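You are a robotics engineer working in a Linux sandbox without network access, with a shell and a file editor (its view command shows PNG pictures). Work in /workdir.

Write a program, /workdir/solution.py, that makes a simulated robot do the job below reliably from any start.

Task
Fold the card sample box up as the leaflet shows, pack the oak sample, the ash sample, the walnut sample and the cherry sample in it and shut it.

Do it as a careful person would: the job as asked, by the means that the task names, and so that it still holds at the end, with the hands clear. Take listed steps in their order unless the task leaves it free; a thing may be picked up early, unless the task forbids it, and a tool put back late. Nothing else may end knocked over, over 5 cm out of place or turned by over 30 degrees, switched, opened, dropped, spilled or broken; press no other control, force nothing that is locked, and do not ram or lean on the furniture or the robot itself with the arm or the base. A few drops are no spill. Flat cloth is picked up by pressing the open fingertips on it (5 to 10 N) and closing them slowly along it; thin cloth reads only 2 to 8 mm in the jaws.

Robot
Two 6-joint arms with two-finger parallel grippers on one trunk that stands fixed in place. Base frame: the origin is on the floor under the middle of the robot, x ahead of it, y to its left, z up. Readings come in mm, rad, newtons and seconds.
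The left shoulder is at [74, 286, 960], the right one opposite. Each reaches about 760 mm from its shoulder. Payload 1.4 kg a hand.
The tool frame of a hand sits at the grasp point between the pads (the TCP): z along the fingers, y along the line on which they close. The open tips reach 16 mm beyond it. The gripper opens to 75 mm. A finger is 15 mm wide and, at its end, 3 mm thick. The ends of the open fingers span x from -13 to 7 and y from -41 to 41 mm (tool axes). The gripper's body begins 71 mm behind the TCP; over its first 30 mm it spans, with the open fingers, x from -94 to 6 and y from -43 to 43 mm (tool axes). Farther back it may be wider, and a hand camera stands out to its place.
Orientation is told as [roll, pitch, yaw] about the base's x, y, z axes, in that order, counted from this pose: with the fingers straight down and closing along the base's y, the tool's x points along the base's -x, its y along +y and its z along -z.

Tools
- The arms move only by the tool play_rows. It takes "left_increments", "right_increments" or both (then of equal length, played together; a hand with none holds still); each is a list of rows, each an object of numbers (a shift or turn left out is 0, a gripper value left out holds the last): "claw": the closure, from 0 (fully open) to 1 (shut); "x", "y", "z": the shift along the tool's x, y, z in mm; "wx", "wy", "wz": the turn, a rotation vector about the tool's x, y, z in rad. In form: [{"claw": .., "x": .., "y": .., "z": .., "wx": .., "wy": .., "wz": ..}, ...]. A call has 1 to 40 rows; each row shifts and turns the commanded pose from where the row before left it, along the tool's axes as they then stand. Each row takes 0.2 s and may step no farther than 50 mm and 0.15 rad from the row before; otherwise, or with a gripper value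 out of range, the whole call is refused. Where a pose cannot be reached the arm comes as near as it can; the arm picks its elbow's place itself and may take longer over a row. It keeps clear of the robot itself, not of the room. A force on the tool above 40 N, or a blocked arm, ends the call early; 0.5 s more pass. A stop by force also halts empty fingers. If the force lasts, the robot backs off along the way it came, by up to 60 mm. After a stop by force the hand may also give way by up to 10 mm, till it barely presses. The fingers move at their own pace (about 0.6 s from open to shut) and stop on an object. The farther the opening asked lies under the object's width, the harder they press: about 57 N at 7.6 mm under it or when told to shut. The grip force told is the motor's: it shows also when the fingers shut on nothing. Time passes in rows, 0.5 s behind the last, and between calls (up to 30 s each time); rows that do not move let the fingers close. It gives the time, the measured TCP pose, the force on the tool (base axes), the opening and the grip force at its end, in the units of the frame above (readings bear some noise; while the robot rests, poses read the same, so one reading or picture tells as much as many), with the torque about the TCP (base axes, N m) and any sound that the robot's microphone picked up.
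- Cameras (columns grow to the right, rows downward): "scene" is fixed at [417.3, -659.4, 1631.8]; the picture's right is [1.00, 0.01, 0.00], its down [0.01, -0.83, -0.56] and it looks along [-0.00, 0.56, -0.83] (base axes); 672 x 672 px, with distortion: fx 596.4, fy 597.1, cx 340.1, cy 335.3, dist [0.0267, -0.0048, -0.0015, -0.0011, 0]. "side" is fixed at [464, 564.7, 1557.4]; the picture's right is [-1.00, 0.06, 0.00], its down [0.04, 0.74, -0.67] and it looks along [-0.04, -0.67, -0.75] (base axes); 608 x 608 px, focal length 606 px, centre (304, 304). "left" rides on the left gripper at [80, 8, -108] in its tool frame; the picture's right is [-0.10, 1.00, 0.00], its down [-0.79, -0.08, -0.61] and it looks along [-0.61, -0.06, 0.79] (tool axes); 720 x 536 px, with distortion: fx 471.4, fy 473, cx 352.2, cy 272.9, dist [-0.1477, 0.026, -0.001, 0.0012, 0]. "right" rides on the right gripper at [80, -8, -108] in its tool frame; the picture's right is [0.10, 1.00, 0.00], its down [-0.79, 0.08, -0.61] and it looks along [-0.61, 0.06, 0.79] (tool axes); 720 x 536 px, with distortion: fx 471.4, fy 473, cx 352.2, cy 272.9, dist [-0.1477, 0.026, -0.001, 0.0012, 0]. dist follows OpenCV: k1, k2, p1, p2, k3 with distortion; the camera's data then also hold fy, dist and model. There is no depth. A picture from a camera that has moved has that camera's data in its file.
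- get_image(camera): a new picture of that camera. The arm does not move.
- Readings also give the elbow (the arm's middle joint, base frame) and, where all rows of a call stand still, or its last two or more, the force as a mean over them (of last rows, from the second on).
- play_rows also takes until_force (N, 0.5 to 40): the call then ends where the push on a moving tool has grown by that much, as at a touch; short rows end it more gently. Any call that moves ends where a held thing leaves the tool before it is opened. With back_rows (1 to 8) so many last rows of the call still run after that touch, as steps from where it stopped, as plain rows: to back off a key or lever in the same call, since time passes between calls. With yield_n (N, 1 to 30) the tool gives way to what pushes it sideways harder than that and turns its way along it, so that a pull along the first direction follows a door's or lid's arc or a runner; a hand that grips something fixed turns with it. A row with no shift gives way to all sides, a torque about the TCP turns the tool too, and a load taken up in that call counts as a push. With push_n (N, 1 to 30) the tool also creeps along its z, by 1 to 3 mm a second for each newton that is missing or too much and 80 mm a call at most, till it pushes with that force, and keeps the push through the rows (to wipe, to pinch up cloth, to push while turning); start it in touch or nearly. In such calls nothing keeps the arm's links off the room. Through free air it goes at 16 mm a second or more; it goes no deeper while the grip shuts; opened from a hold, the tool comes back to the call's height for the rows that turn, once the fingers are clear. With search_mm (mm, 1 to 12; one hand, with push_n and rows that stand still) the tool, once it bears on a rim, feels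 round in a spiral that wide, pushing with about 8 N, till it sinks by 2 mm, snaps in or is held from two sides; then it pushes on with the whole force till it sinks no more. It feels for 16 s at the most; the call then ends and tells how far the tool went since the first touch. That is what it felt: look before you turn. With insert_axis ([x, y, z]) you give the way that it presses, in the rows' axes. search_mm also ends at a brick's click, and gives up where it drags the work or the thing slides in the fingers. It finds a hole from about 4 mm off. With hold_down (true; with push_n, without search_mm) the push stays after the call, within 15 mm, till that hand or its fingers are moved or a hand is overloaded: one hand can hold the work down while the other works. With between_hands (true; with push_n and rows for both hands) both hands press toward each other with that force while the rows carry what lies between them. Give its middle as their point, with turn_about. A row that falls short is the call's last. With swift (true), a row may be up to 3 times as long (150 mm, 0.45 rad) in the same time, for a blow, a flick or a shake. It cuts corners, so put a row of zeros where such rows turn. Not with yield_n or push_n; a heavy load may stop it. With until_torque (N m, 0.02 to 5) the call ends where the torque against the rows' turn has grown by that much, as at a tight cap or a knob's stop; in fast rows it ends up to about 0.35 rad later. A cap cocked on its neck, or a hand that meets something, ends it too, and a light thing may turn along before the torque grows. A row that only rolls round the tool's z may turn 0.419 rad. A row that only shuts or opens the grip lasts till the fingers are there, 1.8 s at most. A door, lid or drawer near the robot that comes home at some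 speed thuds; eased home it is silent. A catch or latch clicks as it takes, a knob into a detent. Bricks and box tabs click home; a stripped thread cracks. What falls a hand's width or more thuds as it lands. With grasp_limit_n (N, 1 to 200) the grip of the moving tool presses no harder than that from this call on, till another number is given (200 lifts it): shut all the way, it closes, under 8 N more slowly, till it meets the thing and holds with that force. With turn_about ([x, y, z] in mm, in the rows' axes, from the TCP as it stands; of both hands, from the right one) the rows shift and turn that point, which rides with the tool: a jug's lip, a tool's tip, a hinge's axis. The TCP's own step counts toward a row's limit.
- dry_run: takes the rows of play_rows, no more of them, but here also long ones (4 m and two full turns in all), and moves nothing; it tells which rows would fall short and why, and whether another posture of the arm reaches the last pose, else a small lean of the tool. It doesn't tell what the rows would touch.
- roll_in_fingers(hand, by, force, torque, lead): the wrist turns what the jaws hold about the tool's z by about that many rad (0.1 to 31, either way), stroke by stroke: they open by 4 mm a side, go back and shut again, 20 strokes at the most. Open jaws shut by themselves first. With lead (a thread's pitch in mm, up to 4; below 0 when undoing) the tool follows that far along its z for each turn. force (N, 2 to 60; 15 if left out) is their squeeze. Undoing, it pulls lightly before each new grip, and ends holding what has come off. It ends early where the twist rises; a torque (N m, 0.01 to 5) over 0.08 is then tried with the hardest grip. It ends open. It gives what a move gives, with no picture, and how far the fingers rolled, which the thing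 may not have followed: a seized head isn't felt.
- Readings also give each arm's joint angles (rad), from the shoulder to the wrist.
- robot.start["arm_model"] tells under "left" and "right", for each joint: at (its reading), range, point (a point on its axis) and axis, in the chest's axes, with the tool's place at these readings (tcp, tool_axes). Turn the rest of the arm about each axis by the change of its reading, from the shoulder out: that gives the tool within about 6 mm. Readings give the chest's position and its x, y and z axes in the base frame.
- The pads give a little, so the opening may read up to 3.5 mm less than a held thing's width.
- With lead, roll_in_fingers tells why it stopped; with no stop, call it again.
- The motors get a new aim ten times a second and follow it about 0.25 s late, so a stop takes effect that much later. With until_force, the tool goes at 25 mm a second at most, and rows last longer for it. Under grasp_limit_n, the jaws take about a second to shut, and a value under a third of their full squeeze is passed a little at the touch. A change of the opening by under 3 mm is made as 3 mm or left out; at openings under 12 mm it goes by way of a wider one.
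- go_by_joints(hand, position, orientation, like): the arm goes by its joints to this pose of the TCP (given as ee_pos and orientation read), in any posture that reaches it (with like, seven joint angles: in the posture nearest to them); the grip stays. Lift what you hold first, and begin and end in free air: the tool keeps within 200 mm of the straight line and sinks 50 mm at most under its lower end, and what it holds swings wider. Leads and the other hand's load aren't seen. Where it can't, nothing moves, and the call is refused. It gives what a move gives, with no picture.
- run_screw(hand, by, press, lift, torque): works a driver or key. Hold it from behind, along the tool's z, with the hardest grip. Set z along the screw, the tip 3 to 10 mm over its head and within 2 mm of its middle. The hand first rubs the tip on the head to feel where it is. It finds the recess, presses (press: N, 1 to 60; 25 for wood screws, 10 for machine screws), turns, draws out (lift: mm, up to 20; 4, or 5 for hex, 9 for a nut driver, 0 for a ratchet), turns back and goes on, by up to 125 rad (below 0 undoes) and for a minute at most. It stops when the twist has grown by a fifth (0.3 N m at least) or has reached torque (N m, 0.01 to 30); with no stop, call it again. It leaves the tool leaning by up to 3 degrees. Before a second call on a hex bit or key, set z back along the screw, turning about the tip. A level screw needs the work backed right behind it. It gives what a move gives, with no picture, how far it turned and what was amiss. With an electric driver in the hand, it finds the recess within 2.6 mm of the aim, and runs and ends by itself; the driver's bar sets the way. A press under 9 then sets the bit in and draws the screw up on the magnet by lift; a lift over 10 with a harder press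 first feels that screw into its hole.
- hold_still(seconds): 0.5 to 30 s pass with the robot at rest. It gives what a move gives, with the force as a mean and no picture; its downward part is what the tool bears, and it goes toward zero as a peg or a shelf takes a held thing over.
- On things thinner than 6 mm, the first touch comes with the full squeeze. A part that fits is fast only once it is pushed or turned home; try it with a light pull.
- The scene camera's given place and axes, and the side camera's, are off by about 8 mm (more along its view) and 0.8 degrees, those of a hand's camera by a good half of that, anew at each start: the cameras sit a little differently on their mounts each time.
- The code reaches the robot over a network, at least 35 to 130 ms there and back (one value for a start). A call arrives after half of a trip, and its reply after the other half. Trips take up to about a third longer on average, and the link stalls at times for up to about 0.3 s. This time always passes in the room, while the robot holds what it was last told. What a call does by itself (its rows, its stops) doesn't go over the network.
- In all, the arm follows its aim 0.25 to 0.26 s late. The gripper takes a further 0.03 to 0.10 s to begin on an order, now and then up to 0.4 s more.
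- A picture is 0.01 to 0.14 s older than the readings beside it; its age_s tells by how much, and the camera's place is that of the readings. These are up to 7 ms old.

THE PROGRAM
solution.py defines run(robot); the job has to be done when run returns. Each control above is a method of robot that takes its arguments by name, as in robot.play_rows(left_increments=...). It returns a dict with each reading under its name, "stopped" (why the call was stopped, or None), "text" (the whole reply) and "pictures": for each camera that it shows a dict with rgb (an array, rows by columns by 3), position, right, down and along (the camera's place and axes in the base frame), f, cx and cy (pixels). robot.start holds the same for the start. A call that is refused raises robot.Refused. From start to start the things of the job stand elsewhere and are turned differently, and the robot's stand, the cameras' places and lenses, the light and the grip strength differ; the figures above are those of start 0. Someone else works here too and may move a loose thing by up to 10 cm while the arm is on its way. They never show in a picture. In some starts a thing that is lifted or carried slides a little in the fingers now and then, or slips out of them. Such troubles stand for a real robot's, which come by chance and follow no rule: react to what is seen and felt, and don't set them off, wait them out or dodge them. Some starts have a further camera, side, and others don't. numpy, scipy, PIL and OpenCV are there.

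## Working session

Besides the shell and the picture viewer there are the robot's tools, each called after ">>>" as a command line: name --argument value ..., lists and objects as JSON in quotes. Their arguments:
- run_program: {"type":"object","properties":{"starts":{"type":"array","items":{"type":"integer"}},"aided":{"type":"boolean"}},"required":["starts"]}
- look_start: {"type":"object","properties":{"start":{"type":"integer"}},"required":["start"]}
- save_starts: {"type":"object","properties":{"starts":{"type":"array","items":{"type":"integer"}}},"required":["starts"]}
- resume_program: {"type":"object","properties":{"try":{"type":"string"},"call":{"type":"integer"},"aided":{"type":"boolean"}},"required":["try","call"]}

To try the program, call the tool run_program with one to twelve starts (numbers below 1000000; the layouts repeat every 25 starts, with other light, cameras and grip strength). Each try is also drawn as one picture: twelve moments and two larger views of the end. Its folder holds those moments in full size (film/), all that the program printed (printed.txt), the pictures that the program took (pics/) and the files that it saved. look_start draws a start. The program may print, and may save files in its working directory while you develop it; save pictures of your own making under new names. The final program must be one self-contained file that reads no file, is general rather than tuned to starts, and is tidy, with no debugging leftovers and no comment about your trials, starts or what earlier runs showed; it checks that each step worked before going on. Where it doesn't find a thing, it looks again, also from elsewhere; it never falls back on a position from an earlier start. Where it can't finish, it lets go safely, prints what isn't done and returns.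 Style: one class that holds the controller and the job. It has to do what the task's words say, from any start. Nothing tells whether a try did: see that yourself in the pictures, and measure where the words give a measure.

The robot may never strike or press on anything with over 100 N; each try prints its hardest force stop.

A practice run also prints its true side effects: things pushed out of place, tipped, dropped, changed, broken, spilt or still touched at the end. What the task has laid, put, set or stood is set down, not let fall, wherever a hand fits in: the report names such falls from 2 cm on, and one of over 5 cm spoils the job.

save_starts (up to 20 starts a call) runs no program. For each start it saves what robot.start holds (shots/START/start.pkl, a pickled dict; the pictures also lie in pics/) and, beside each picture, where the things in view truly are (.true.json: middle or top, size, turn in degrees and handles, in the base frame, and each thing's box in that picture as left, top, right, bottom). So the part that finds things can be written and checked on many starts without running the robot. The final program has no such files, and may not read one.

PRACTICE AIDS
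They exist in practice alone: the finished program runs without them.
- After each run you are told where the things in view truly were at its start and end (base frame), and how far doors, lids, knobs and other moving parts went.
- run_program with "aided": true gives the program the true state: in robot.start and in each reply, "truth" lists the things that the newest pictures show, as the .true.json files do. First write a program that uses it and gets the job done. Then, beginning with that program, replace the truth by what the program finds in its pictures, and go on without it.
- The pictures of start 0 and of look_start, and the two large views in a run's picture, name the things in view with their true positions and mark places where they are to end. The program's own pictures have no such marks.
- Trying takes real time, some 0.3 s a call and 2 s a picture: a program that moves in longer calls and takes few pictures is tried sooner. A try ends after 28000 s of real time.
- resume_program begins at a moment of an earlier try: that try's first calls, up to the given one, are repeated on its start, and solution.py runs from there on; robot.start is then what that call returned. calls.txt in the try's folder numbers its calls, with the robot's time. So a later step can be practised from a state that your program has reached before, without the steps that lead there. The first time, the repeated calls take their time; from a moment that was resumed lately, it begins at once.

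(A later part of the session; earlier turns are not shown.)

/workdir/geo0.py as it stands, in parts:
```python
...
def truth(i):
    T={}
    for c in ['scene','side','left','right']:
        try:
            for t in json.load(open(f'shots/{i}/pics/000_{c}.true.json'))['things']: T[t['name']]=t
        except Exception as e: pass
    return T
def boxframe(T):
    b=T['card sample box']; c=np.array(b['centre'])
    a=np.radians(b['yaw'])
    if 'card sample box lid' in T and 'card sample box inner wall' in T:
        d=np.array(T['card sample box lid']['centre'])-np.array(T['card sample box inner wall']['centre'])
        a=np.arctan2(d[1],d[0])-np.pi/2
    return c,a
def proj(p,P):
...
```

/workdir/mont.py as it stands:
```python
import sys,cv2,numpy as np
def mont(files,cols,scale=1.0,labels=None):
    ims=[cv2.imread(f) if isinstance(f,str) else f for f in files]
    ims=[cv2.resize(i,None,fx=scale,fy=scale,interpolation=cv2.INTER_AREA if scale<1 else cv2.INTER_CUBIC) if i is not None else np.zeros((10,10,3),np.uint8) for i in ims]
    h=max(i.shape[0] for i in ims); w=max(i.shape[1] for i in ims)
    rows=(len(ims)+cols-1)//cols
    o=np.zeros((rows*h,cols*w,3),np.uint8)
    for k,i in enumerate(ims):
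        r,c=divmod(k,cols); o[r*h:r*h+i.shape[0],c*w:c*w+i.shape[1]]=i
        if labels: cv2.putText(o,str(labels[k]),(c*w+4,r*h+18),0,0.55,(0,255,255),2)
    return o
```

```bash
cd /workdir; python3 -c "
from mont import *
d='runs/003_start0/pics/'
cv2.imwrite('v/a.png',mont([d+f for f in ['035_scene.png','036_side.png','037_left.png','038_right.png','042_left.png','043_right.png']],3,0.9))
"; grep -n "clock: 19.4" -A20 runs/003_start0/printed.txt | cut -c1-200
```

```text
47:clock: 19.4
48-left_ee_pos: [379.6, 118.5, 952.7]
49-left_orientation: [-0.007, -0.007, 0.007]
50-left_ft_force: [-6.8, 3.3, -2.5]
51-left_moment: [-0.06, -0.05, 0.05]
52-left_finger_gap: 74.9
53-left_grasp_force: 0.0
54-left_joint angles: [0.461, 0.522, 0.0, 1.272, 1.339, 1.569, 0.468]
55-left_elbow: [195.9, 233.2, 1189.1]
56-right_ee_pos: [226.7, -504.1, 986.0]
57-right_orientation: [-0.009, 0.002, -0.005]
58-right_ft_force: [0.9, -0.2, -0.4]
59-right_moment: [0.01, -0.02, 0.02]
60-right_finger_gap: 74.9
61-right_grasp_force: 0.1
62-right_joint angles: [-0.766, 0.077, 0.0, 1.721, 1.339, 1.578, -0.761]
63-right_elbow: [89.1, -328.0, 1223.0]
64-chest position: [0.1, -0.1, 959.9]
65-chest axes: [[1.0, 0.0, 0.0], [0.0, 1.0, 0.0], [0.0, 0.0, 1.0]]
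66-clock: 20.9
67-left_ee_pos: [380.0, 119.1, 952.5]
```

View /workdir/v/a.png

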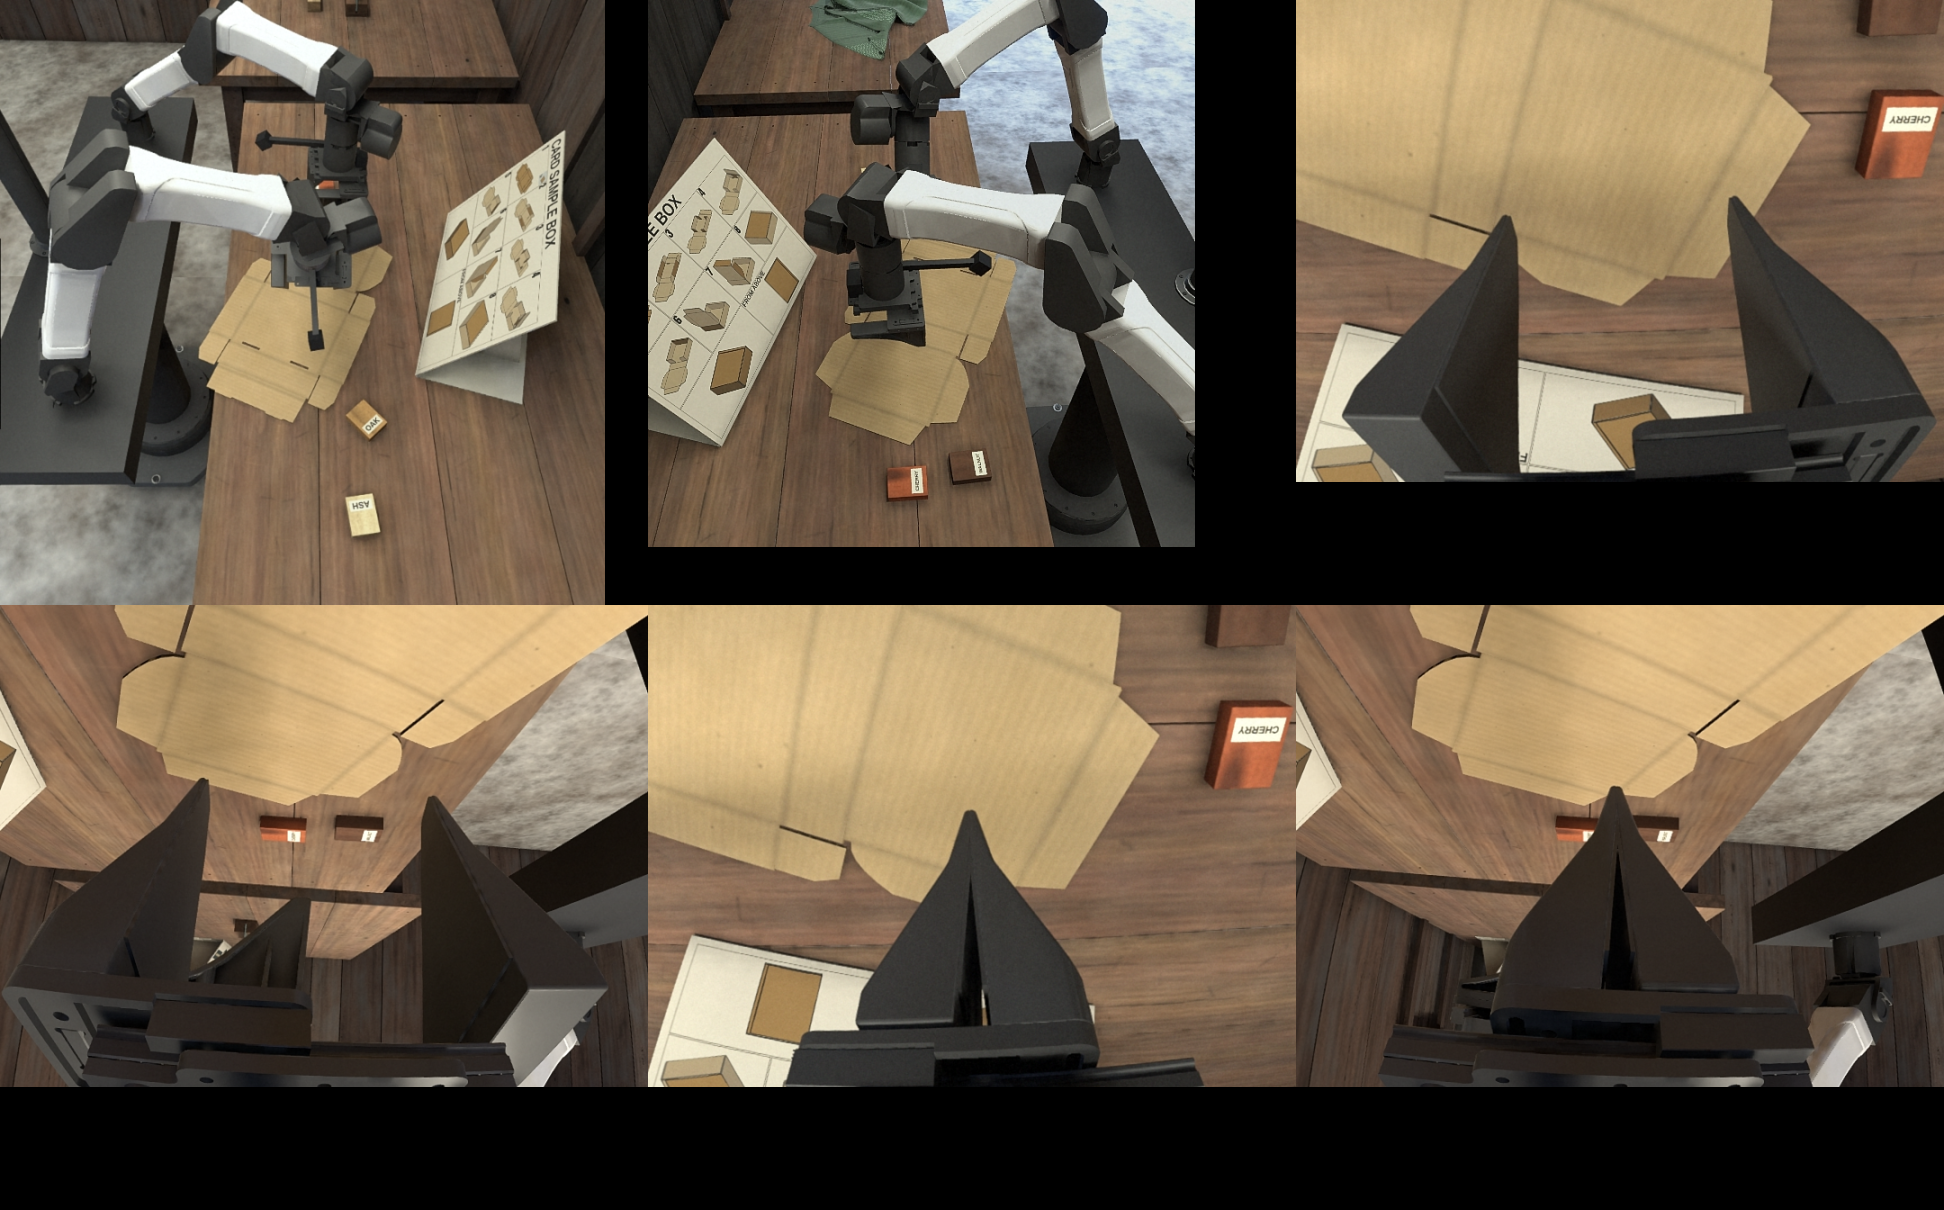

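```bash
cd /workdir; pip list 2>/dev/null | head -40; which gcc g++ cc; cat > rect1.py <<'E'
from geo0 import *
from mont import *
S=2.0
X,Y=np.meshgrid(np.arange(-210,340,1/S),np.arange(-170,170,1/S))
def rect(i,cam):
    T=truth(i); c,a=boxframe(T)
    p=pickle.load(open(f'shots/{i}/start.pkl','rb'))['pictures'][cam]
    u=Y; v=X
    P=np.stack([c[0]+u*np.cos(a)-v*np.sin(a),c[1]+u*np.sin(a)+v*np.cos(a),np.full_like(u,743)],-1)
    uv=proj(p,P).astype(np.float32)
    return cv2.remap(p['rgb'][...,::-1],uv[...,0],uv[...,1],cv2.INTER_CUBIC)
def feat(im):
    f=im.astype(np.float32); return np.clip(f[...,1]-f[...,0]*0.9,0,None)
ref=rect(12,'scene'); fr=feat(ref)
out=[];Hs=[]
for i in range(25):
  for cam in ['scene','side']:
    im=rect(i,cam); H=np.eye(3,dtype=np.float32)
    try:
        for s in [12,4,1]:
            cc,H=cv2.findTransformECC(cv2.GaussianBlur(fr,(0,0),s),cv2.GaussianBlur(feat(im),(0,0),s),H,cv2.MOTION_HOMOGRAPHY,(3,40,1e-4),None,1)
    except Exception as e: continue
    if cc>0.95:
        out.append(im);Hs.append(H)
print(len(out))
Hm=np.mean([H/H[2,2] for H in Hs],0)
W=[cv2.warpPerspective(im,H@np.linalg.inv(Hm),ref.shape[1::-1],flags=cv2.INTER_CUBIC|cv2.WARP_INVERSE_MAP).astype(np.float32) for im,H in zip(out,Hs)]
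av=np.median([w/np.median(w[250:450,350:550],(0,1))*[100,160,195] for w in W],0)
np.save('v/avg.npy',av)
g=av[...,1]
row=g[280:400].mean(0); 
from scipy.signal import find_peaks
print('creases v',[X[0,k] for k in find_peaks(-row,prominence=4)[0]])
col=g[:,330:520].mean(1); print('creases u',[Y[k,0] for k in find_peaks(-col,prominence=4)[0]])
col=g[:,760:900].mean(1); print('creases u lid',[Y[k,0] for k in find_peaks(-col,prominence=4)[0]])
cv2.imwrite('v/a.png',cv2.resize(av.clip(0,255).astype(np.uint8),None,fx=1.6,fy=1.6,interpolation=cv2.INTER_CUBIC))
E
python3 rect1.py
```

```text
3
creases v [np.float64(-183.5), np.float64(-168.5), np.float64(-160.0), np.float64(-145.0), np.float64(-135.5), np.float64(-128.5), np.float64(-107.0), np.float64(-91.5), np.float64(-80.0), np.float64(-73.5), np.float64(-58.0), np.float64(-42.0), np.float64(-35.5), np.float64(-27.5), np.float64(-19.5), np.float64(-11.5), np.float64(5.0), np.float64(19.5), np.float64(27.5), np.float64(35.5), np.float64(42.5), np.float64(66.0), np.float64(75.0), np.float64(91.5), np.float64(98.5), np.float64(106.5), np.float64(123.5), np.float64(138.0), np.float64(146.0), np.float64(154.0), np.float64(169.0), np.float64(176.5), np.float64(184.5), np.float64(192.0), np.float64(208.0), np.float64(215.0), np.float64(223.0), np.float64(231.0), np.float64(238.5), np.float64(246.5), np.float64(254.0), np.float64(268.5), np.float64(278.5), np.float64(310.0)]
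creases u [np.float64(-149.5), np.float64(-99.5), np.float64(-45.5), np.float64(83.5), np.float64(129.5), np.float64(134.5), np.float64(157.0)]
creases u lid [np.float64(-160.5), np.float64(-138.0), np.float64(-96.0), np.float64(-3.5), np.float64(78.5), np.float64(120.5), np.float64(132.0), np.float64(146.5)]which: no gcc in (/usr/local/sbin:/usr/local/bin:/usr/sbin:/usr/bin:/sbin:/bin)
which: no g++ in (/usr/local/sbin:/usr/local/bin:/usr/sbin:/usr/bin:/sbin:/bin)
which: no cc in (/usr/local/sbin:/usr/local/bin:/usr/sbin:/usr/bin:/sbin:/bin)
```

View /workdir/v/a.png

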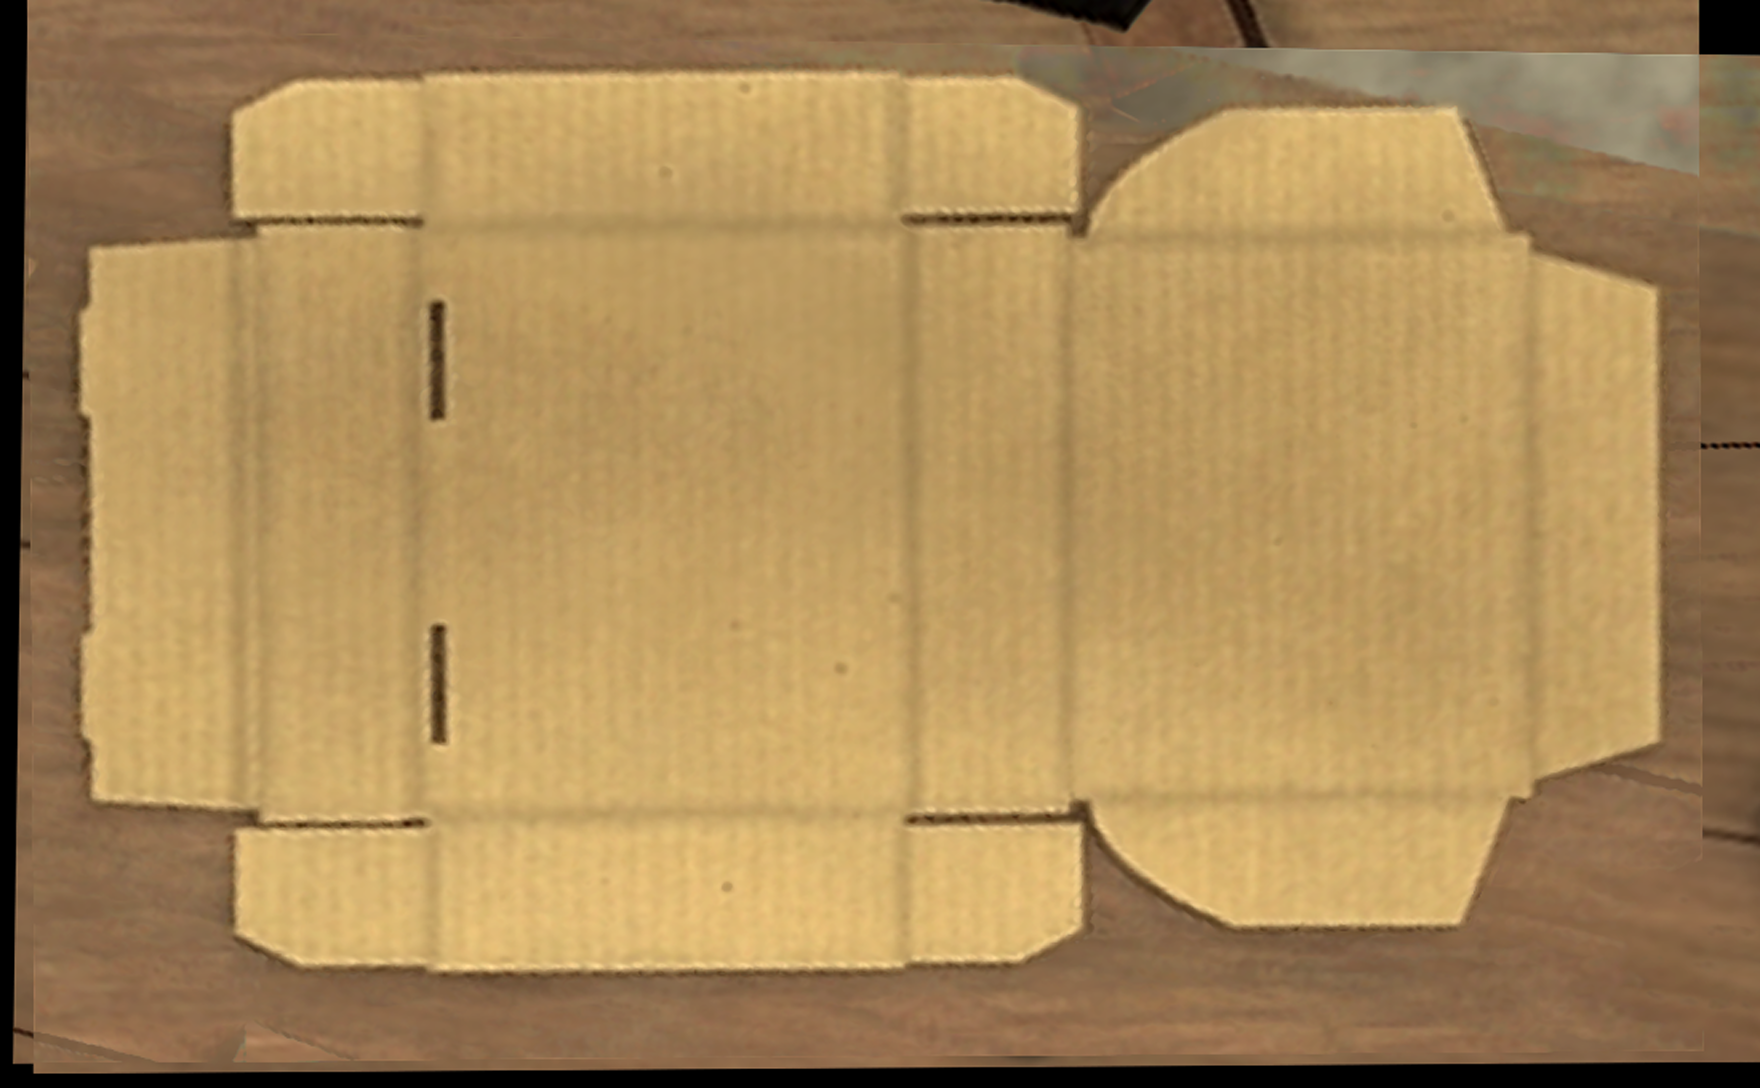

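```bash
cd /workdir; cat > fit0.py <<'E'
from geo0 import *
from scipy.spatial.transform import Rotation as Rot
from scipy.ndimage import map_coordinates
# half outline (u>0), counter-clockwise seen from above
H=[(0,-176.8),(32,-176.8),(34,-179.5),(66,-179.5),(68,-176.8),(85,-176.8),(88,-131),(88,-125),(91.5,-125),(91.5,-75),(94.5,-75),(94.5,-132.5),(128,-132.5),(137.3,-112),(137.3,-74),(138.5,-73),(138.5,73),(137.3,74),(137.3,108),(128,127.6),(94.5,127.6),(94.5,75),(91.5,75),(91.5,125),(87,125),(87,130),(99,137),(110,148.5),(119,161),(126.5,175),(126.5,245),(87,260),(87,267),(82,267),(70,307),(0,307)]
def segs(H):
    P=np.array(H,float); out=[]
    for k in range(len(P)-1):
        a,b=P[k],P[k+1]; L=np.linalg.norm(b-a)
        if L<8: continue
        d=(b-a)/L; n=np.array([d[1],-d[0]])
        for t in np.arange(2.5,L-2.4,3):
            for s in (1,-1): out.append(np.r_[(a+d*t)*[s,1],n*[s,1],k,t/L])
    return np.array(out)
def campose(p,x):
    R=np.array([p['right'],p['down'],p['along']]); u,_,vt=np.linalg.svd(R); R=u@vt
    R=R@Rot.from_rotvec(x[3:]).as_matrix().T
    return dict(p,position=p['position']+x[:3],right=R[0],down=R[1],along=R[2])
def fit(p,c,a,S,x=None):
    Rb=np.array([[np.cos(a),-np.sin(a)],[np.sin(a),np.cos(a)]])
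    P=np.c_[S[:,:2]@Rb.T+c[:2],np.full(len(S),743.)]; N=np.c_[S[:,2:4]@Rb.T,np.zeros(len(S))]
    g=cv2.GaussianBlur(p['rgb'][...,1].astype(np.float32),(0,0),0.6)
    x=np.zeros(6); W=np.array([1/5,1/5,1/7,1/.01,1/.01,1/.01])
    for rng in [22,16,10,6,4,3,2,2]:
        q=campose(p,x); uv=proj(q,P); T=np.c_[-N[:,1],N[:,0],N[:,2]]
        t=proj(q,P+T)-uv; n=np.c_[t[:,1],-t[:,0]]; n/=np.linalg.norm(n,axis=1)[:,None]
        sc=((proj(q,P+N)-uv)*n).sum(1); n*=np.sign(sc)[:,None]; sc=abs(sc)
        s=np.arange(-rng,rng+.01,.25); pts=uv[:,None]+s[None,:,None]*n[:,None]
        v=map_coordinates(g,[pts[...,1],pts[...,0]],order=1,mode='nearest')
        d=-np.gradient(cv2.GaussianBlur(v,(0,0),sigmaX=1.5,sigmaY=.01),axis=1)*4; k=d.argmax(1); m=d.max(1); off=s[k]
        ok=(m>8)&(k>0)&(k<len(s)-1)&(uv>3).all(1)&(uv<np.array(g.shape[::-1])-3).all(1)
        J=np.stack([((proj(campose(p,x+e*np.eye(6)[j]),P)-uv)*n).sum(1)/e for j,e in enumerate([.1]*3+[1e-4]*3)],1)
        dx=np.zeros(6)
        for it in range(6):
            r=off-J@dx; w=ok/(1+(r/(rng/5))**2)**2
            dx=np.linalg.solve((J.T*w)@J+np.diag(W**2)*rng/4,(J.T*w)@off-W**2*x*rng/4)
        x=x+dx
    return x,r/sc,ok&(abs(r)<1.6)
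if __name__=='__main__':
    S=segs(H); R=[];X=[]
    for i in range(25):
        T=truth(i); c,a=boxframe(T); st=pickle.load(open(f'shots/{i}/start.pkl','rb'))
        for cam in ['scene','side']:
            p=st['pictures'][cam]; x,r,ok=fit(p,c,a,S)
            if ok.mean()>.55: R.append(np.where(ok,r,np.nan)); X.append(np.r_[x,x[:3]@p['along']])
    X=np.array(X);R=np.array(R);print(len(R),X.mean(0).round(3),X.std(0).round(3))
    m=np.nanmean(R,0)
    for k in np.unique(S[:,4]).astype(int):
        s=(S[:,4]==k)&np.isfinite(m); 
        co=np.polyfit(S[s,5],m[s],1) if len(set(S[s,5]))>1 else [0,m[s].mean()]
        print(H[k],H[k+1],'off %.2f %.2f'%(co[1],co[0]+co[1]))
E
python3 fit0.py
```

```text
50 [ 4.660e-01  9.360e-01 -3.287e+00  2.000e-03  1.000e-03  0.000e+00
  4.716e+00] [5.313e+00 5.823e+00 5.635e+00 7.000e-03 6.000e-03 8.000e-03 7.239e+00]
(0, -176.8) (32, -176.8) off -0.23 -0.04
(34, -179.5) (66, -179.5) off -0.03 0.13
(68, -176.8) (85, -176.8) off -0.05 -0.16
(85, -176.8) (88, -131) off 0.36 0.24
(91.5, -125) (91.5, -75) off 0.27 -0.12
(94.5, -75) (94.5, -132.5) off -0.60 -0.35
(94.5, -132.5) (128, -132.5) off 0.06 -0.04
(128, -132.5) (137.3, -112) off -0.97 -0.09
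(137.3, -112) (137.3, -74) off -0.43 -0.48
(138.5, -73) (138.5, 73) off 0.25 0.27
(137.3, 74) (137.3, 108) off -0.42 -0.39
(137.3, 108) (128, 127.6) off -0.14 -0.51
(128, 127.6) (94.5, 127.6) off 0.82 0.94
(94.5, 127.6) (94.5, 75) off -0.08 -0.16
(91.5, 75) (91.5, 125) off -0.83 -0.78
(87, 130) (99, 137) off -0.42 2.49
(99, 137) (110, 148.5) off 1.56 1.83
(110, 148.5) (119, 161) off 1.36 0.61
(119, 161) (126.5, 175) off 0.37 -0.03
(126.5, 175) (126.5, 245) off -0.15 -0.13
(126.5, 245) (87, 260) off 0.01 0.65
(82, 267) (70, 307) off 0.06 0.09
(70, 307) (0, 307) off -0.21 -0.14
```

```bash
cd /workdir
cat > lib.py <<'E'
import numpy as np, cv2, pickle
from scipy.spatial.transform import Rotation as Rot
from scipy.ndimage import map_coordinates
np.set_printoptions(precision=1,suppress=True,linewidth=160)
R0=np.diag([-1.,1,-1])
def rv(v): return cv2.Rodrigues(np.asarray(v,float))[0]
def lg(R): return Rot.from_matrix(R).as_rotvec()
def TF(R=np.eye(3),p=(0,0,0)):
    T=np.eye(4);T[:3,:3]=R;T[:3,3]=p;return T
def inv(T): return TF(T[:3,:3].T,-T[:3,:3].T@T[:3,3])
def ap(T,P): return np.asarray(P,float)@T[:3,:3].T+T[:3,3]
def unit(v): v=np.asarray(v,float); return v/np.linalg.norm(v)
def ortho(R): u,_,vt=np.linalg.svd(R); return u@vt
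def rpy2R(o): return Rot.from_euler('xyz',o).as_matrix()@R0
def R2rpy(R): return Rot.from_matrix(R@R0).as_euler('xyz')
def lerp(A,B,t): return TF(A[:3,:3]@rv(t*lg(A[:3,:3].T@B[:3,:3])),A[:3,3]*(1-t)+B[:3,3]*t)
def about(p,a,q):
    R=rv(np.asarray(a,float)*q); return TF(R,p-R@p)
J6=[0,1,3,4,5,6]
class Kin:
    def __init__(s,start,h):
        m=start['arm_model'][h]; C=TF(ortho(np.array(start['chest axes']).T),start['chest position'])
        s.at=np.array(m['at'])[J6]; s.rng=np.array(m['range'])[J6]
        s.pt=ap(C,np.array(m['point'])[J6]); s.ax=np.array([unit(C[:3,:3]@m['axis'][j]) for j in J6])
        s.T0=C@TF(ortho(np.array(m['tool_axes']).T),m['tcp'])
    def chain(s,q):
        T=np.eye(4);P=[];A=[]
        for j in range(6):
            P.append(ap(T,s.pt[j]));A.append(T[:3,:3]@s.ax[j]); T=T@about(s.pt[j],s.ax[j],q[j]-s.at[j])
        return T@s.T0,np.array(P),np.array(A)
    def fk(s,q): return s.chain(q)[0]
    def jac(s,q):
        T,P,A=s.chain(q); return T,np.r_[np.cross(A,T[:3,3]-P).T,A.T]
    def ik(s,G,q=None,n=60):
        q=np.array(s.at if q is None else q); W=np.array([1,1,1,200,200,200.])
        for k in range(n):
            T,J=s.jac(q); e=np.r_[G[:3,3]-T[:3,3],lg(G[:3,:3]@T[:3,:3].T)]*W
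            if np.linalg.norm(e)<.05: break
            J=J*W[:,None]; d=np.linalg.solve(J.T@J+25*np.eye(6),J.T@e); d*=min(1,.3/abs(d).max())
            q=np.clip(q+d,s.rng[:,0],s.rng[:,1])
        return q,np.linalg.norm(e)
def camT(p): return TF(ortho(np.array([p['right'],p['down'],p['along']]).T),p['position'])
def proj(p,C,P):
    q=(np.asarray(P,float)-C[:3,3])@C[:3,:3]; z=np.maximum(q[...,2],1)
    x=q[...,0]/z; y=q[...,1]/z; k=p.get('dist')
    if k is not None:
        k1,k2,p1,p2,k3=k; r2=np.minimum(x*x+y*y,2); f=1+k1*r2+k2*r2*r2+k3*r2**3
        x,y=x*f+2*p1*x*y+p2*(r2+2*x*x), y*f+p1*(r2+2*y*y)+2*p2*x*y
    return np.stack([p['f']*x+p['cx'],p.get('fy',p['f'])*y+p['cy']],-1)
def tool(p,z=(0,0,-1),x=(-1,0,0)):
    z=unit(z); x=np.asarray(x,float); x=unit(x-z*(x@z)); return TF(np.c_[x,np.cross(z,x),z],p)
class Dev:
    def __init__(s,robot):
        s.r=robot; s.st=robot.start; s.log=[]; s.last=robot.start
        if 'arm_model' not in s.st: s.st=dict(pickle.load(open('/workdir/shots/0/start.pkl','rb')),**s.st)
        s.kin={h:Kin(s.st,h) for h in('left','right')}
        s.cmd={h:s.meas(h) for h in s.kin}; s.T={}
    def meas(s,h): return TF(rpy2R(s.last[h+'_orientation']),s.last[h+'_ee_pos'])
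    def q(s,h): return np.array(s.last[h+'_joint angles'])[J6]
    def note(s,r):
        if 'left_ee_pos' in r: s.last=r
        for t in r.get('truth',[]): s.T[t['name'].replace('card sample box','').strip()]=t
        s.log.append({k:v for k,v in r.items() if k!='text'}); return r
    def pic(s,c): return s.note(s.r.get_image(camera=c))['pictures'][c]
    def goto(s,h,G):
        s.note(s.r.go_by_joints(hand=h,position=list(G[:3,3]),orientation=list(R2rpy(G[:3,:3])))); s.cmd[h]=G.copy()
    def play(s,ways,step=25,turn=.12,**kw):
        n=max(len(w) for w in ways.values()); rows={h:[] for h in ways}
        for k in range(n):
            G={};m=1
            for h,w in ways.items():
                g=w[min(k,len(w)-1)]; g=g if isinstance(g,tuple) else (g,None)
                G[h]=(s.cmd[h] if g[0] is None else g[0],g[1]); D=inv(s.cmd[h])@G[h][0]
                m=max(m,int(np.ceil(max(np.linalg.norm(D[:3,3])/step,np.linalg.norm(lg(D[:3,:3]))/turn))))
            for h in ways:
                A=s.cmd[h]
                for i in range(m):
                    B=lerp(A,G[h][0],(i+1)/m); D=inv(s.cmd[h])@B; s.cmd[h]=B
                    row=dict(zip(['x','y','z','wx','wy','wz'],map(float,np.round(np.r_[D[:3,3],lg(D[:3,:3])],6))))
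                    if G[h][1] is not None: row['claw']=float(G[h][1])
                    rows[h].append(row)
        N=len(next(iter(rows.values())))
        for a in range(0,N,40):
            r=s.note(s.r.play_rows(**{h+'_increments':v[a:a+40] for h,v in rows.items()},**kw))
            if r['stopped']:
                print('STOPPED',r['stopped'])
                for h in ways: s.cmd[h]=s.meas(h)
                break
        return r
    def save(s,n='log.pkl'): pickle.dump((s.st,s.log),open(n,'wb'))
    def box(s):
        b=s.T['']; a=np.radians(b['yaw']); return TF(rv([0,0,a]),[b['centre'][0],b['centre'][1],740])
E
cat > solution.py <<'E'
import sys; sys.path.insert(0,'/workdir')
from lib import *
def run(robot):
    d=Dev(robot); d.note(robot.start); B=d.box(); rs=np.random.RandomState(1)
    park={'left':tool([260,400,1000]),'right':tool([260,-400,1000])}
    for h in park: d.goto(h,park[h])
    d.pic('scene')
    for h in park:
        n=0
        while n<24:
            p=ap(B,[rs.uniform(-100,90),rs.uniform(-120,200),rs.uniform(50,190)])
            z=[rs.uniform(-.5,.4),rs.uniform(-.7,.7),-1]; a=rs.uniform(-1.5,1.5)
            G=tool(p,z,[-np.cos(a),-np.sin(a),0])
            q,e=d.kin[h].ik(G)
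            if e>.1 or p[0]>560: continue
            c=ap(G,[80,0,-108]); v=G[:3,:3]@[-.45,0,.9]; w=ap(inv(B),c+v*(743-c[2])/v[2])
            if abs(w[0])>130 or not -170<w[1]<290 or v[2]>-.6: continue
            up=lambda T:TF(T[:3,:3],[T[0,3],T[1,3],max(T[2,3],880)])
            try: d.goto(h,up(d.cmd[h])); d.goto(h,up(G))
            except robot.Refused as e: print(e); continue
            d.play({h:[G]}); d.pic(h); n+=1
            if n%4==0:
                d.play({h:[None,None,None]}); d.pic(h); d.note(robot.hold_still(seconds=1)); d.pic(h)
        d.goto(h,up(d.cmd[h])); d.goto(h,park[h])
    d.save()
E
```

```text
(no output)
```

>>> run_program --starts '[1,12]' --aided true

```text
start 1: the program ran to its end; ended at 203 s after 261 calls; force stops 0; side effects: none; picture: runs/004_start1/film.png
truly, at the start (base frame, mm): card sample box middle [467.0, 1.0, 741.0], turned -1.0 degrees; oak sample middle [578.0, -382.0, 748.0], turned 118.0 degrees; card sample box inside top [467.0, 3.0, 743.0], turned -1.0 degrees; ash sample middle [425.0, -283.0, 748.0], turned -22.0 degrees; walnut sample middle [309.0, 160.0, 748.0], turned -68.0 degrees; cherry sample middle [510.0, 429.0, 748.0], turned 1.0 degrees; card sample box left back ear middle [352.0, 102.0, 741.0], turned to 0.0 degrees (shut 90.0, open 0.0); card sample box left side middle [351.0, 2.0, 741.0], turned to 0.0 degrees (shut 90.0, open 0.0); card sample box left lid wing middle [363.0, 201.0, 741.0], turned to 0.0 degrees (shut 90.0, open 0.0); card sample box back wall middle [467.0, 102.0, 741.0], turned to -0.0 degrees (shut 90.0, open 0.0); card sample box left front ear middle [350.0, -101.0, 741.0], turned to -0.0 degrees (shut 90.0, open 0.0); card sample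 box lid middle [468.0, 197.0, 741.0], turned to 0.0 degrees (shut 90.0, open 0.0); card sample box wall top middle [465.0, -127.0, 741.0], turned to -0.0 degrees (shut 90.0, open 0.0); card sample box inner wall middle [465.0, -154.0, 741.0], turned to 0.0 degrees (shut 90.0, open 0.0); card sample box front wall middle [466.0, -100.0, 741.0], turned to -0.0 degrees (shut 90.0, open 0.0); card sample box lid flap middle [469.0, 288.0, 741.0], turned to 0.0 degrees (shut 90.0, open 0.0)
truly, at the end (base frame, mm): card sample box middle [467.0, 1.0, 741.0], turned -1.0 degrees; oak sample middle [578.0, -382.0, 748.0], turned 118.0 degrees; card sample box inside top [467.0, 3.0, 743.0], turned -1.0 degrees; ash sample middle [425.0, -283.0, 748.0], turned -22.0 degrees; walnut sample middle [309.0, 160.0, 748.0], turned -68.0 degrees; cherry sample middle [510.0, 429.0, 748.0], turned 1.0 degrees; card sample box left lid wing middle [363.0, 201.0, 741.0], turned to 0.0 degrees (shut 90.0, open 0.0); card sample box lid flap middle [469.0, 288.0, 741.0], turned to 0.0 degrees (shut 90.0, open 0.0); card sample box lid middle [468.0, 197.0, 741.0], turned to 0.0 degrees (shut 90.0, open 0.0); card sample box left back ear middle [352.0, 102.0, 741.0], turned to 0.0 degrees (shut 90.0, open 0.0); card sample box left front ear middle [350.0, -101.0, 741.0], turned to -0.0 degrees (shut 90.0, open 0.0); card sample box inner wall middle [465.0, -154.0, 741.0], turned to 0.0 degrees (shut 90.0, open 0.0); card sample box wall top middle [465.0, -127.0, 741.0], turned to -0.0 degrees (shut 90.0, open 0.0); card sample box back wall middle [467.0, 102.0, 741.0], turned to -0.0 degrees (shut 90.0, open 0.0); card sample box front wall middle [466.0, -100.0, 741.0], turned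 to -0.0 degrees (shut 90.0, open 0.0)
truly, parts that move: card sample box left back ear turns from 90 (shut) to 0 (open) degrees: 0 at the start, 0 to 0 on the way, 0 at the end; card sample box left side turns from 90 (shut) to 0 (open) degrees: 0 at the start, 0 to 0 on the way, 0 at the end; card sample box left lid wing turns from 90 (shut) to 0 (open) degrees: 0 at the start, 0 to 0 on the way, 0 at the end; card sample box back wall turns from 90 (shut) to 0 (open) degrees: -0 at the start, -0 to -0 on the way, -0 at the end; card sample box left front ear turns from 90 (shut) to 0 (open) degrees: -0 at the start, -0 to -0 on the way, -0 at the end; card sample box lid turns from 90 (shut) to 0 (open) degrees: 0 at the start, 0 to 0 on the way, 0 at the end; card sample box wall top turns from 90 (shut) to 0 (open) degrees: -0 at the start, -0 to -0 on the way, -0 at the end; card sample box inner wall turns from 90 (shut) to 0 (open) degrees: 0 at the start, 0 to 0 on the way, 0 at the end
it found no way there; nothing moved
it found no way there; nothing moved
it found no way there; nothing moved
it found no way there; nothing moved
it found no way there; nothing moved
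it found no way there; nothing moved
it found no way there; nothing moved

start 12: the program ran to its end; ended at 199 s after 261 calls; force stops 0; side effects: none; picture: runs/004_start12/film.png
truly, at the start (base frame, mm): card sample box middle [445.0, -132.0, 741.0], turned 14.0 degrees; oak sample middle [467.0, -399.0, 748.0], turned -169.0 degrees; card sample box inside top [445.0, -130.0, 743.0], turned 14.0 degrees; ash sample middle [367.0, -400.0, 748.0], turned 130.0 degrees; walnut sample middle [411.0, 349.0, 748.0], turned 45.0 degrees; cherry sample middle [485.0, 234.0, 748.0], turned 20.0 degrees; card sample box left side middle [333.0, -160.0, 741.0], turned to 0.0 degrees (shut 90.0, open 0.0); card sample box left front ear middle [358.0, -259.0, 741.0], turned to -0.0 degrees (shut 90.0, open 0.0); card sample box front wall middle [470.0, -229.0, 741.0], turned to -0.0 degrees (shut 90.0, open 0.0); card sample box left lid wing middle [294.0, 36.0, 741.0], turned to 0.0 degrees (shut 90.0, open 0.0); card sample box left back ear middle [308.0, -63.0, 741.0], turned to 0.0 degrees (shut 90.0, open 0.0); card sample box wall top middle [477.0, -256.0, 741.0], turned to -0.0 degrees (shut 90.0, open 0.0); card sample box inner wall middle [483.0, -282.0, 741.0], turned to 0.0 degrees (shut 90.0, open 0.0); card sample box lid middle [397.0, 59.0, 741.0], turned to 0.0 degrees (shut 90.0, open 0.0); card sample box back wall middle [420.0, -34.0, 741.0], turned to -0.0 degrees (shut 90.0, open 0.0); card sample box lid flap middle [374.0, 147.0, 741.0], turned to 0.0 degrees (shut 90.0, open 0.0)
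truly, at the end (base frame, mm): card sample box middle [445.0, -132.0, 741.0], turned 14.0 degrees; oak sample middle [467.0, -399.0, 748.0], turned -169.0 degrees; card sample box inside top [445.0, -130.0, 743.0], turned 14.0 degrees; ash sample middle [367.0, -400.0, 748.0], turned 130.0 degrees; walnut sample middle [411.0, 349.0, 748.0], turned 45.0 degrees; cherry sample middle [485.0, 234.0, 748.0], turned 20.0 degrees; card sample box left front ear middle [358.0, -259.0, 741.0], turned to -0.0 degrees (shut 90.0, open 0.0); card sample box inner wall middle [483.0, -282.0, 741.0], turned to 0.0 degrees (shut 90.0, open 0.0); card sample box left side middle [333.0, -160.0, 741.0], turned to 0.0 degrees (shut 90.0, open 0.0); card sample box wall top middle [477.0, -256.0, 741.0], turned to -0.0 degrees (shut 90.0, open 0.0); card sample box front wall middle [470.0, -229.0, 741.0], turned to -0.0 degrees (shut 90.0, open 0.0); card sample box lid flap middle [374.0, 147.0, 741.0], turned to 0.0 degrees (shut 90.0, open 0.0); card sample box left back ear middle [308.0, -63.0, 741.0], turned to 0.0 degrees (shut 90.0, open 0.0); card sample box left lid wing middle [294.0, 36.0, 741.0], turned to 0.0 degrees (shut 90.0, open 0.0); card sample box lid middle [397.0, 59.0, 741.0], turned to 0.0 degrees (shut 90.0, open 0.0)
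truly, parts that move: card sample box left side turns from 90 (shut) to 0 (open) degrees: 0 at the start, 0 to 0 on the way, 0 at the end; card sample box left front ear turns from 90 (shut) to 0 (open) degrees: -0 at the start, -0 to -0 on the way, -0 at the end; card sample box front wall turns from 90 (shut) to 0 (open) degrees: -0 at the start, -0 to -0 on the way, -0 at the end; card sample box left lid wing turns from 90 (shut) to 0 (open) degrees: 0 at the start, 0 to 0 on the way, 0 at the end; card sample box left back ear turns from 90 (shut) to 0 (open) degrees: 0 at the start, 0 to 0 on the way, 0 at the end; card sample box wall top turns from 90 (shut) to 0 (open) degrees: -0 at the start, -0 to -0 on the way, -0 at the end; card sample box inner wall turns from 90 (shut) to 0 (open) degrees: 0 at the start, 0 to 0 on the way, 0 at the end; card sample box lid turns from 90 (shut) to 0 (open) degrees: 0 at the start, 0 to 0 on the way, 0 at the end
it found no way there; nothing moved
it found no way there; nothing moved
it found no way there; nothing moved
it found no way there; nothing moved
it found no way there; nothing moved
it found no way there; nothing moved
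it found no way there; nothing moved
```

```bash
cd /workdir; cat > fit1.py <<'E'
from lib import *
import geo0,sys
from mont import mont
H=[(0,-177.4),(32,-177.4),(34,-180.3),(66,-180.3),(68,-177.4),(85.7,-177.4),(88.6,-131.4),(88.6,-124.5),(91.5,-124.5),(91.5,-75),(94.8,-75),(94.8,-133.1),(128,-133.1),(137.6,-112.5),(137.6,-74),(139.4,-73),(139.4,73),(137.6,74),(137.6,108.5),(128.3,129),(94.8,129),(94.8,75),(91.5,75),(91.5,124.5),(87,124.5),(87,130),(101,135.6),(112,148),(120,161.5),(127,176),(127,246),(87,262),(87,267.6),(82.5,267.6),(70.3,308.3),(0,308.3)]
from fit0 import segs
S=segs(H); S=S[~np.isin(S[:,4],[8,10,20,22,25])]
def fit(p,B,C,rngs=[70,50,35,24,16,10,6,4,3,2,2]):
    P=ap(B,np.c_[S[:,:2],np.full(len(S),3.)]); N=np.c_[S[:,2:4],np.zeros(len(S))]@B[:3,:3].T
    im=p['rgb'].astype(np.float32); g=cv2.GaussianBlur(im[...,1],(0,0),0.7)
    dark=cv2.dilate((((im[...,0]-im[...,2])<18)&(im[...,1]<75)).astype(np.uint8),np.ones((5,5)))
    dark=cv2.morphologyEx(dark,cv2.MORPH_OPEN,np.ones((17,17)))
    x=np.zeros(6); W=np.array([1/12]*3+[1/.05]*3)
    cp=lambda x:C@TF(rv(x[3:]),x[:3])
    for rng in rngs:
        q=cp(x); uv=proj(p,q,P); T=np.c_[-N[:,1],N[:,0],N[:,2]]
        t=proj(p,q,P+T)-uv; n=np.c_[t[:,1],-t[:,0]]; n/=np.linalg.norm(n,axis=1)[:,None]+1e-9
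        sc=((proj(p,q,P+N)-uv)*n).sum(1); n*=np.sign(sc)[:,None]; sc=abs(sc)+1e-9
        st=max(.25,rng/40); s=np.arange(-rng,rng+.01,st); pts=uv[:,None]+s[None,:,None]*n[:,None]
        v=map_coordinates(g,[pts[...,1],pts[...,0]],order=1,mode='nearest')
        dk=map_coordinates(dark,[pts[...,1],pts[...,0]],order=0,cval=1)
        d=-np.gradient(cv2.GaussianBlur(v,(0,0),sigmaX=1.5,sigmaY=.01),axis=1)/st*(dk==0); k=d.argmax(1); m=d.max(1); off=s[k]
        ok=(m>6)&(k>0)&(k<len(s)-1)&(uv>3).all(1)&(uv<np.array(g.shape[::-1])-3).all(1)&((P-q[:3,3])@q[:3,2]>.6*np.linalg.norm(P-q[:3,3],axis=1))
        J=np.stack([((proj(p,cp(x+e*np.eye(6)[j]),P)-uv)*n).sum(1)/e for j,e in enumerate([.1]*3+[1e-4]*3)],1)
        dx=np.zeros(6); pw=np.diag(W**2)*(rng/2)**2
        for it in range(8):
            r=off-J@dx; w=ok/(1+(r/(rng/(1+it*.6)))**2)**2
            A=(J.T*w)@J+pw; dx=np.linalg.solve(A,(J.T*w)@off-pw@x)
        x=x+dx
    good=ok&(abs(r)<1)
    return cp(x),good,np.linalg.inv(A),proj(p,cp(x),P),np.where(ok,r/sc,np.nan)
if __name__=='__main__':
  out={};RR=[]
  for i in [1,12]:
    st,log=pickle.load(open(f'runs/004_start{i}/log.pkl','rb'))
    c,a=geo0.boxframe(geo0.truth(i)); B=TF(rv([0,0,a]),[c[0],c[1],740]); ims=[];D=[]
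    for r in log[1:]:
        if 'left_ee_pos' in r: last=r
        for h,p in r['pictures'].items():
            if h=='scene': continue
            C=camT(p); Ct,good,cov,uv,res=fit(p,B,C); Tm=TF(rpy2R(last[h+'_orientation']),last[h+'_ee_pos'])
            Tt=Ct@inv(C)@Tm
            D.append((h,np.array(last[h+'_joint angles'])[J6],Tm,C,Ct,cov,good.sum()));
            if good.sum()>120: RR.append(res)
            if i==1 and h=='left': print(h,good.sum(),Tt[:3,3]-Tm[:3,3],np.degrees(lg(Tm[:3,:3].T@Tt[:3,:3])),np.sqrt(np.diag(cov))[:3],last.get(h+'_mean force',''),last[h+'_ft_force'])
            im=p['rgb'][...,::-1].copy()
            for u,g in zip(uv,good): cv2.circle(im,tuple(np.clip(u,-1e4,1e4).astype(int)),2,(0,255,0) if g else (0,0,255),-1)
            ims.append(im)
    out[i]=(st,D)
  pickle.dump(out,open('v/cal.pkl','wb'))
  m=np.nanmedian(RR,0)
  print([(H[k],round(np.nanmedian(m[S[:,4]==k]),2)) for k in np.unique(S[:,4]).astype(int)])
  cv2.imwrite('v/a.png',mont(ims[:72:6],4,.5))
E
python3 fit1.py
```

```text
left 172 [-0.7 -0.  -0.3] [0.1 1.3 2. ] [0.6 0.4 0.3]  [-3.1, 0.5, 1.6]
left 186 [ 1.6  2.1 -2.2] [-1.6 -0.2  2.2] [0.6 0.3 0.1]  [3.0, -1.5, 0.7]
left 131 [ 0.7 -0.7  0.1] [-1.1  0.9  2.3] [0.3 0.4 0.2]  [0.4, -0.5, 1.7]
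left 165 [ 0.3  1.  -3.5] [-1.6 -0.1  2.8] [1.1 3.  0.6] [-3.65, 3.58, -0.51] [-3.6, 3.4, -1.4]
left 165 [ 0.1  1.  -3.7] [-1.6 -0.1  2.8] [1.2 3.2 0.7] [-3.33, 3.07, -0.55] [-3.6, 2.0, -0.5]
left 165 [ 0.3  1.2 -3.4] [-1.6 -0.   2.8] [1.1 3.1 0.6] [-3.33, 2.94, -0.25] [-3.5, 2.9, -0.1]
left 114 [-0.6  2.1 -3.4] [-1.   1.4  2.4] [1.4 1.1 0.6]  [-0.5, -0.7, 2.4]
left 207 [ 0.7  0.7 -3.1] [-1.5  0.6  1.9] [0.6 0.9 0.5] [5.55, -2.27, -0.45] [4.4, -1.5, 0.2]
left 154 [ 0.5 -1.5 -0.3] [-1.1  0.7  2.9] [2.8 1.7 0.4]  [-0.2, -0.3, 2.3]
left 270 [-0.2 -0.2  0.7] [-0.2  1.3  2.4] [0.4 0.3 0.2]  [-2.6, 0.0, 1.3]
left 270 [-0.1 -0.1  0.7] [-0.2  1.3  2.4] [0.4 0.3 0.2] [-0.44, -0.21, 1.48] [-0.2, -0.4, 1.2]
left 272 [-0.1 -0.   0.7] [-0.1  1.3  2.4] [0.4 0.3 0.2] [-0.31, -0.06, 1.47] [0.1, -0.2, 1.7]
left 116 [ 2.5  3.  -4. ] [-1.3 -0.5  1.6] [5.  6.3 0.6] [-2.61, 1.02, 0.4] [-3.4, 1.0, -0.3]
left 141 [0.7 8.3 3.2] [ 1.  -0.6  2.2] [2.1 1.1 0.6] [2.95, -3.15, -0.03] [3.5, -4.1, 0.4]
left 135 [3.1 0.4 0.5] [-1.   0.1  2. ] [0.5 1.2 0.4]  [1.2, 0.8, 1.7]
left 195 [-0.9 -0.3 -2. ] [-1.3  0.9  2.4] [1.9 1.5 0.6] [1.53, -1.05, 0.07] [2.0, -2.1, 0.3]
left 195 [-0.8  0.  -2.1] [-1.2  0.9  2.4] [1.9 1.5 0.6] [1.91, -1.25, 0.13] [2.0, -1.0, 0.0]
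left 195 [-1.  -0.1 -2.1] [-1.3  0.9  2.3] [1.9 1.5 0.6] [1.92, -1.19, 0.18] [2.3, -1.5, 0.6]
left 140 [-0.2  1.9 -2.1] [-0.7  1.3  2.7] [1.1 1.1 0.5]  [4.7, -4.3, 2.3]
left 205 [-0.6  1.8 -2.4] [0.3 1.5 2.4] [0.8 0.9 0.6]  [0.5, -0.3, 1.2]
left 206 [ 2.  -0.3  0.9] [-0.5  0.8  2.1] [0.6 0.7 0.3] [-5.44, 0.63, -0.82] [-6.0, 0.5, -0.7]
left 173 [ 1.4  1.1 -1.1] [-1.2 -0.4  2.6] [0.6 0.4 0.2]  [1.2, 0.1, 1.3]
left 172 [ 1.5  1.1 -1. ] [-1.2 -0.4  2.6] [0.6 0.5 0.2] [0.37, -0.28, 1.49] [0.2, -0.5, 2.5]
left 174 [ 1.4  1.2 -1.1] [-1.2 -0.4  2.6] [0.6 0.4 0.2] [0.1, 0.15, 1.67] [-0.7, 0.3, 2.3]
left 81 [ 0.5 -0.2 -1. ] [-1.4 -0.4  2.5] [1.  0.5 0.4]  [0.7, -0.8, 2.5]
left 130 [ 3.4  2.3 -5.2] [-1.1 -1.1  2. ] [3.1 1.3 1.4] [4.0, -0.86, -0.96] [4.3, -0.3, -0.7]
left 161 [ 1.  -1.6  0.2] [-1.3  1.   2.5] [3.3 2.3 0.4]  [-0.5, 0.8, 1.3]
left 191 [ 1.5 -1.1 -1.1] [-1.3 -0.1  2.9] [1.7 0.9 0.6] [-3.02, 2.09, -0.79] [-4.3, 2.3, -0.1]
left 191 [ 1.5 -1.2 -1.1] [-1.3 -0.1  2.9] [1.7 0.9 0.7] [-3.48, 2.5, -0.61] [-3.3, 2.8, -0.5]
left 191 [ 1.5 -1.  -1.1] [-1.2 -0.1  2.9] [1.7 0.9 0.7] [-3.7, 3.05, -0.67] [-3.1, 3.1, -1.1]
left 138 [-0.5  1.2 -2.9] [-1.4 -0.5  2.9] [1.3 3.  0.4]  [1.5, -1.8, 1.9]
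left 144 [-0.1  0.8 -0.6] [-1.   1.1  2.6] [0.9 1.4 0.5]  [4.6, -1.2, 0.6]
left 205 [-0.6  1.  -1. ] [-0.8  1.1  1.8] [0.8 0.7 0.5] [3.45, 0.01, 0.97] [2.1, -0.1, 1.2]
left 234 [-1.1  1.2 -0.8] [0.1 1.2 2. ] [0.6 0.3 0.2]  [0.2, 0.0, 1.5]
left 233 [-1.   1.2 -0.8] [0.1 1.2 2. ] [0.6 0.3 0.2] [0.02, 0.14, 1.89] [0.0, -0.2, 1.7]
left 234 [-0.9  1.2 -0.8] [0.2 1.2 2. ] [0.5 0.3 0.2] [0.31, 0.13, 1.96] [0.5, 0.0, 1.5]
[((0, -177.4), np.float64(-0.0)), ((34, -180.3), np.float64(0.0)), ((68, -177.4), np.float64(-0.0)), ((85.7, -177.4), np.float64(0.01)), ((94.8, -133.1), np.float64(-0.0)), ((128, -133.1), np.float64(-0.21)), ((137.6, -112.5), np.float64(-0.01)), ((139.4, -73), np.float64(0.0)), ((137.6, 74), np.float64(-0.0)), ((137.6, 108.5), np.float64(-0.21)), ((128.3, 129), np.float64(-0.0)), ((101, 135.6), np.float64(-0.2)), ((112, 148), np.float64(-0.02)), ((120, 161.5), np.float64(0.2)), ((127, 176), np.float64(0.0)), ((127, 246), np.float64(0.0)), ((82.5, 267.6), np.float64(0.07)), ((70.3, 308.3), np.float64(-0.0))]
```

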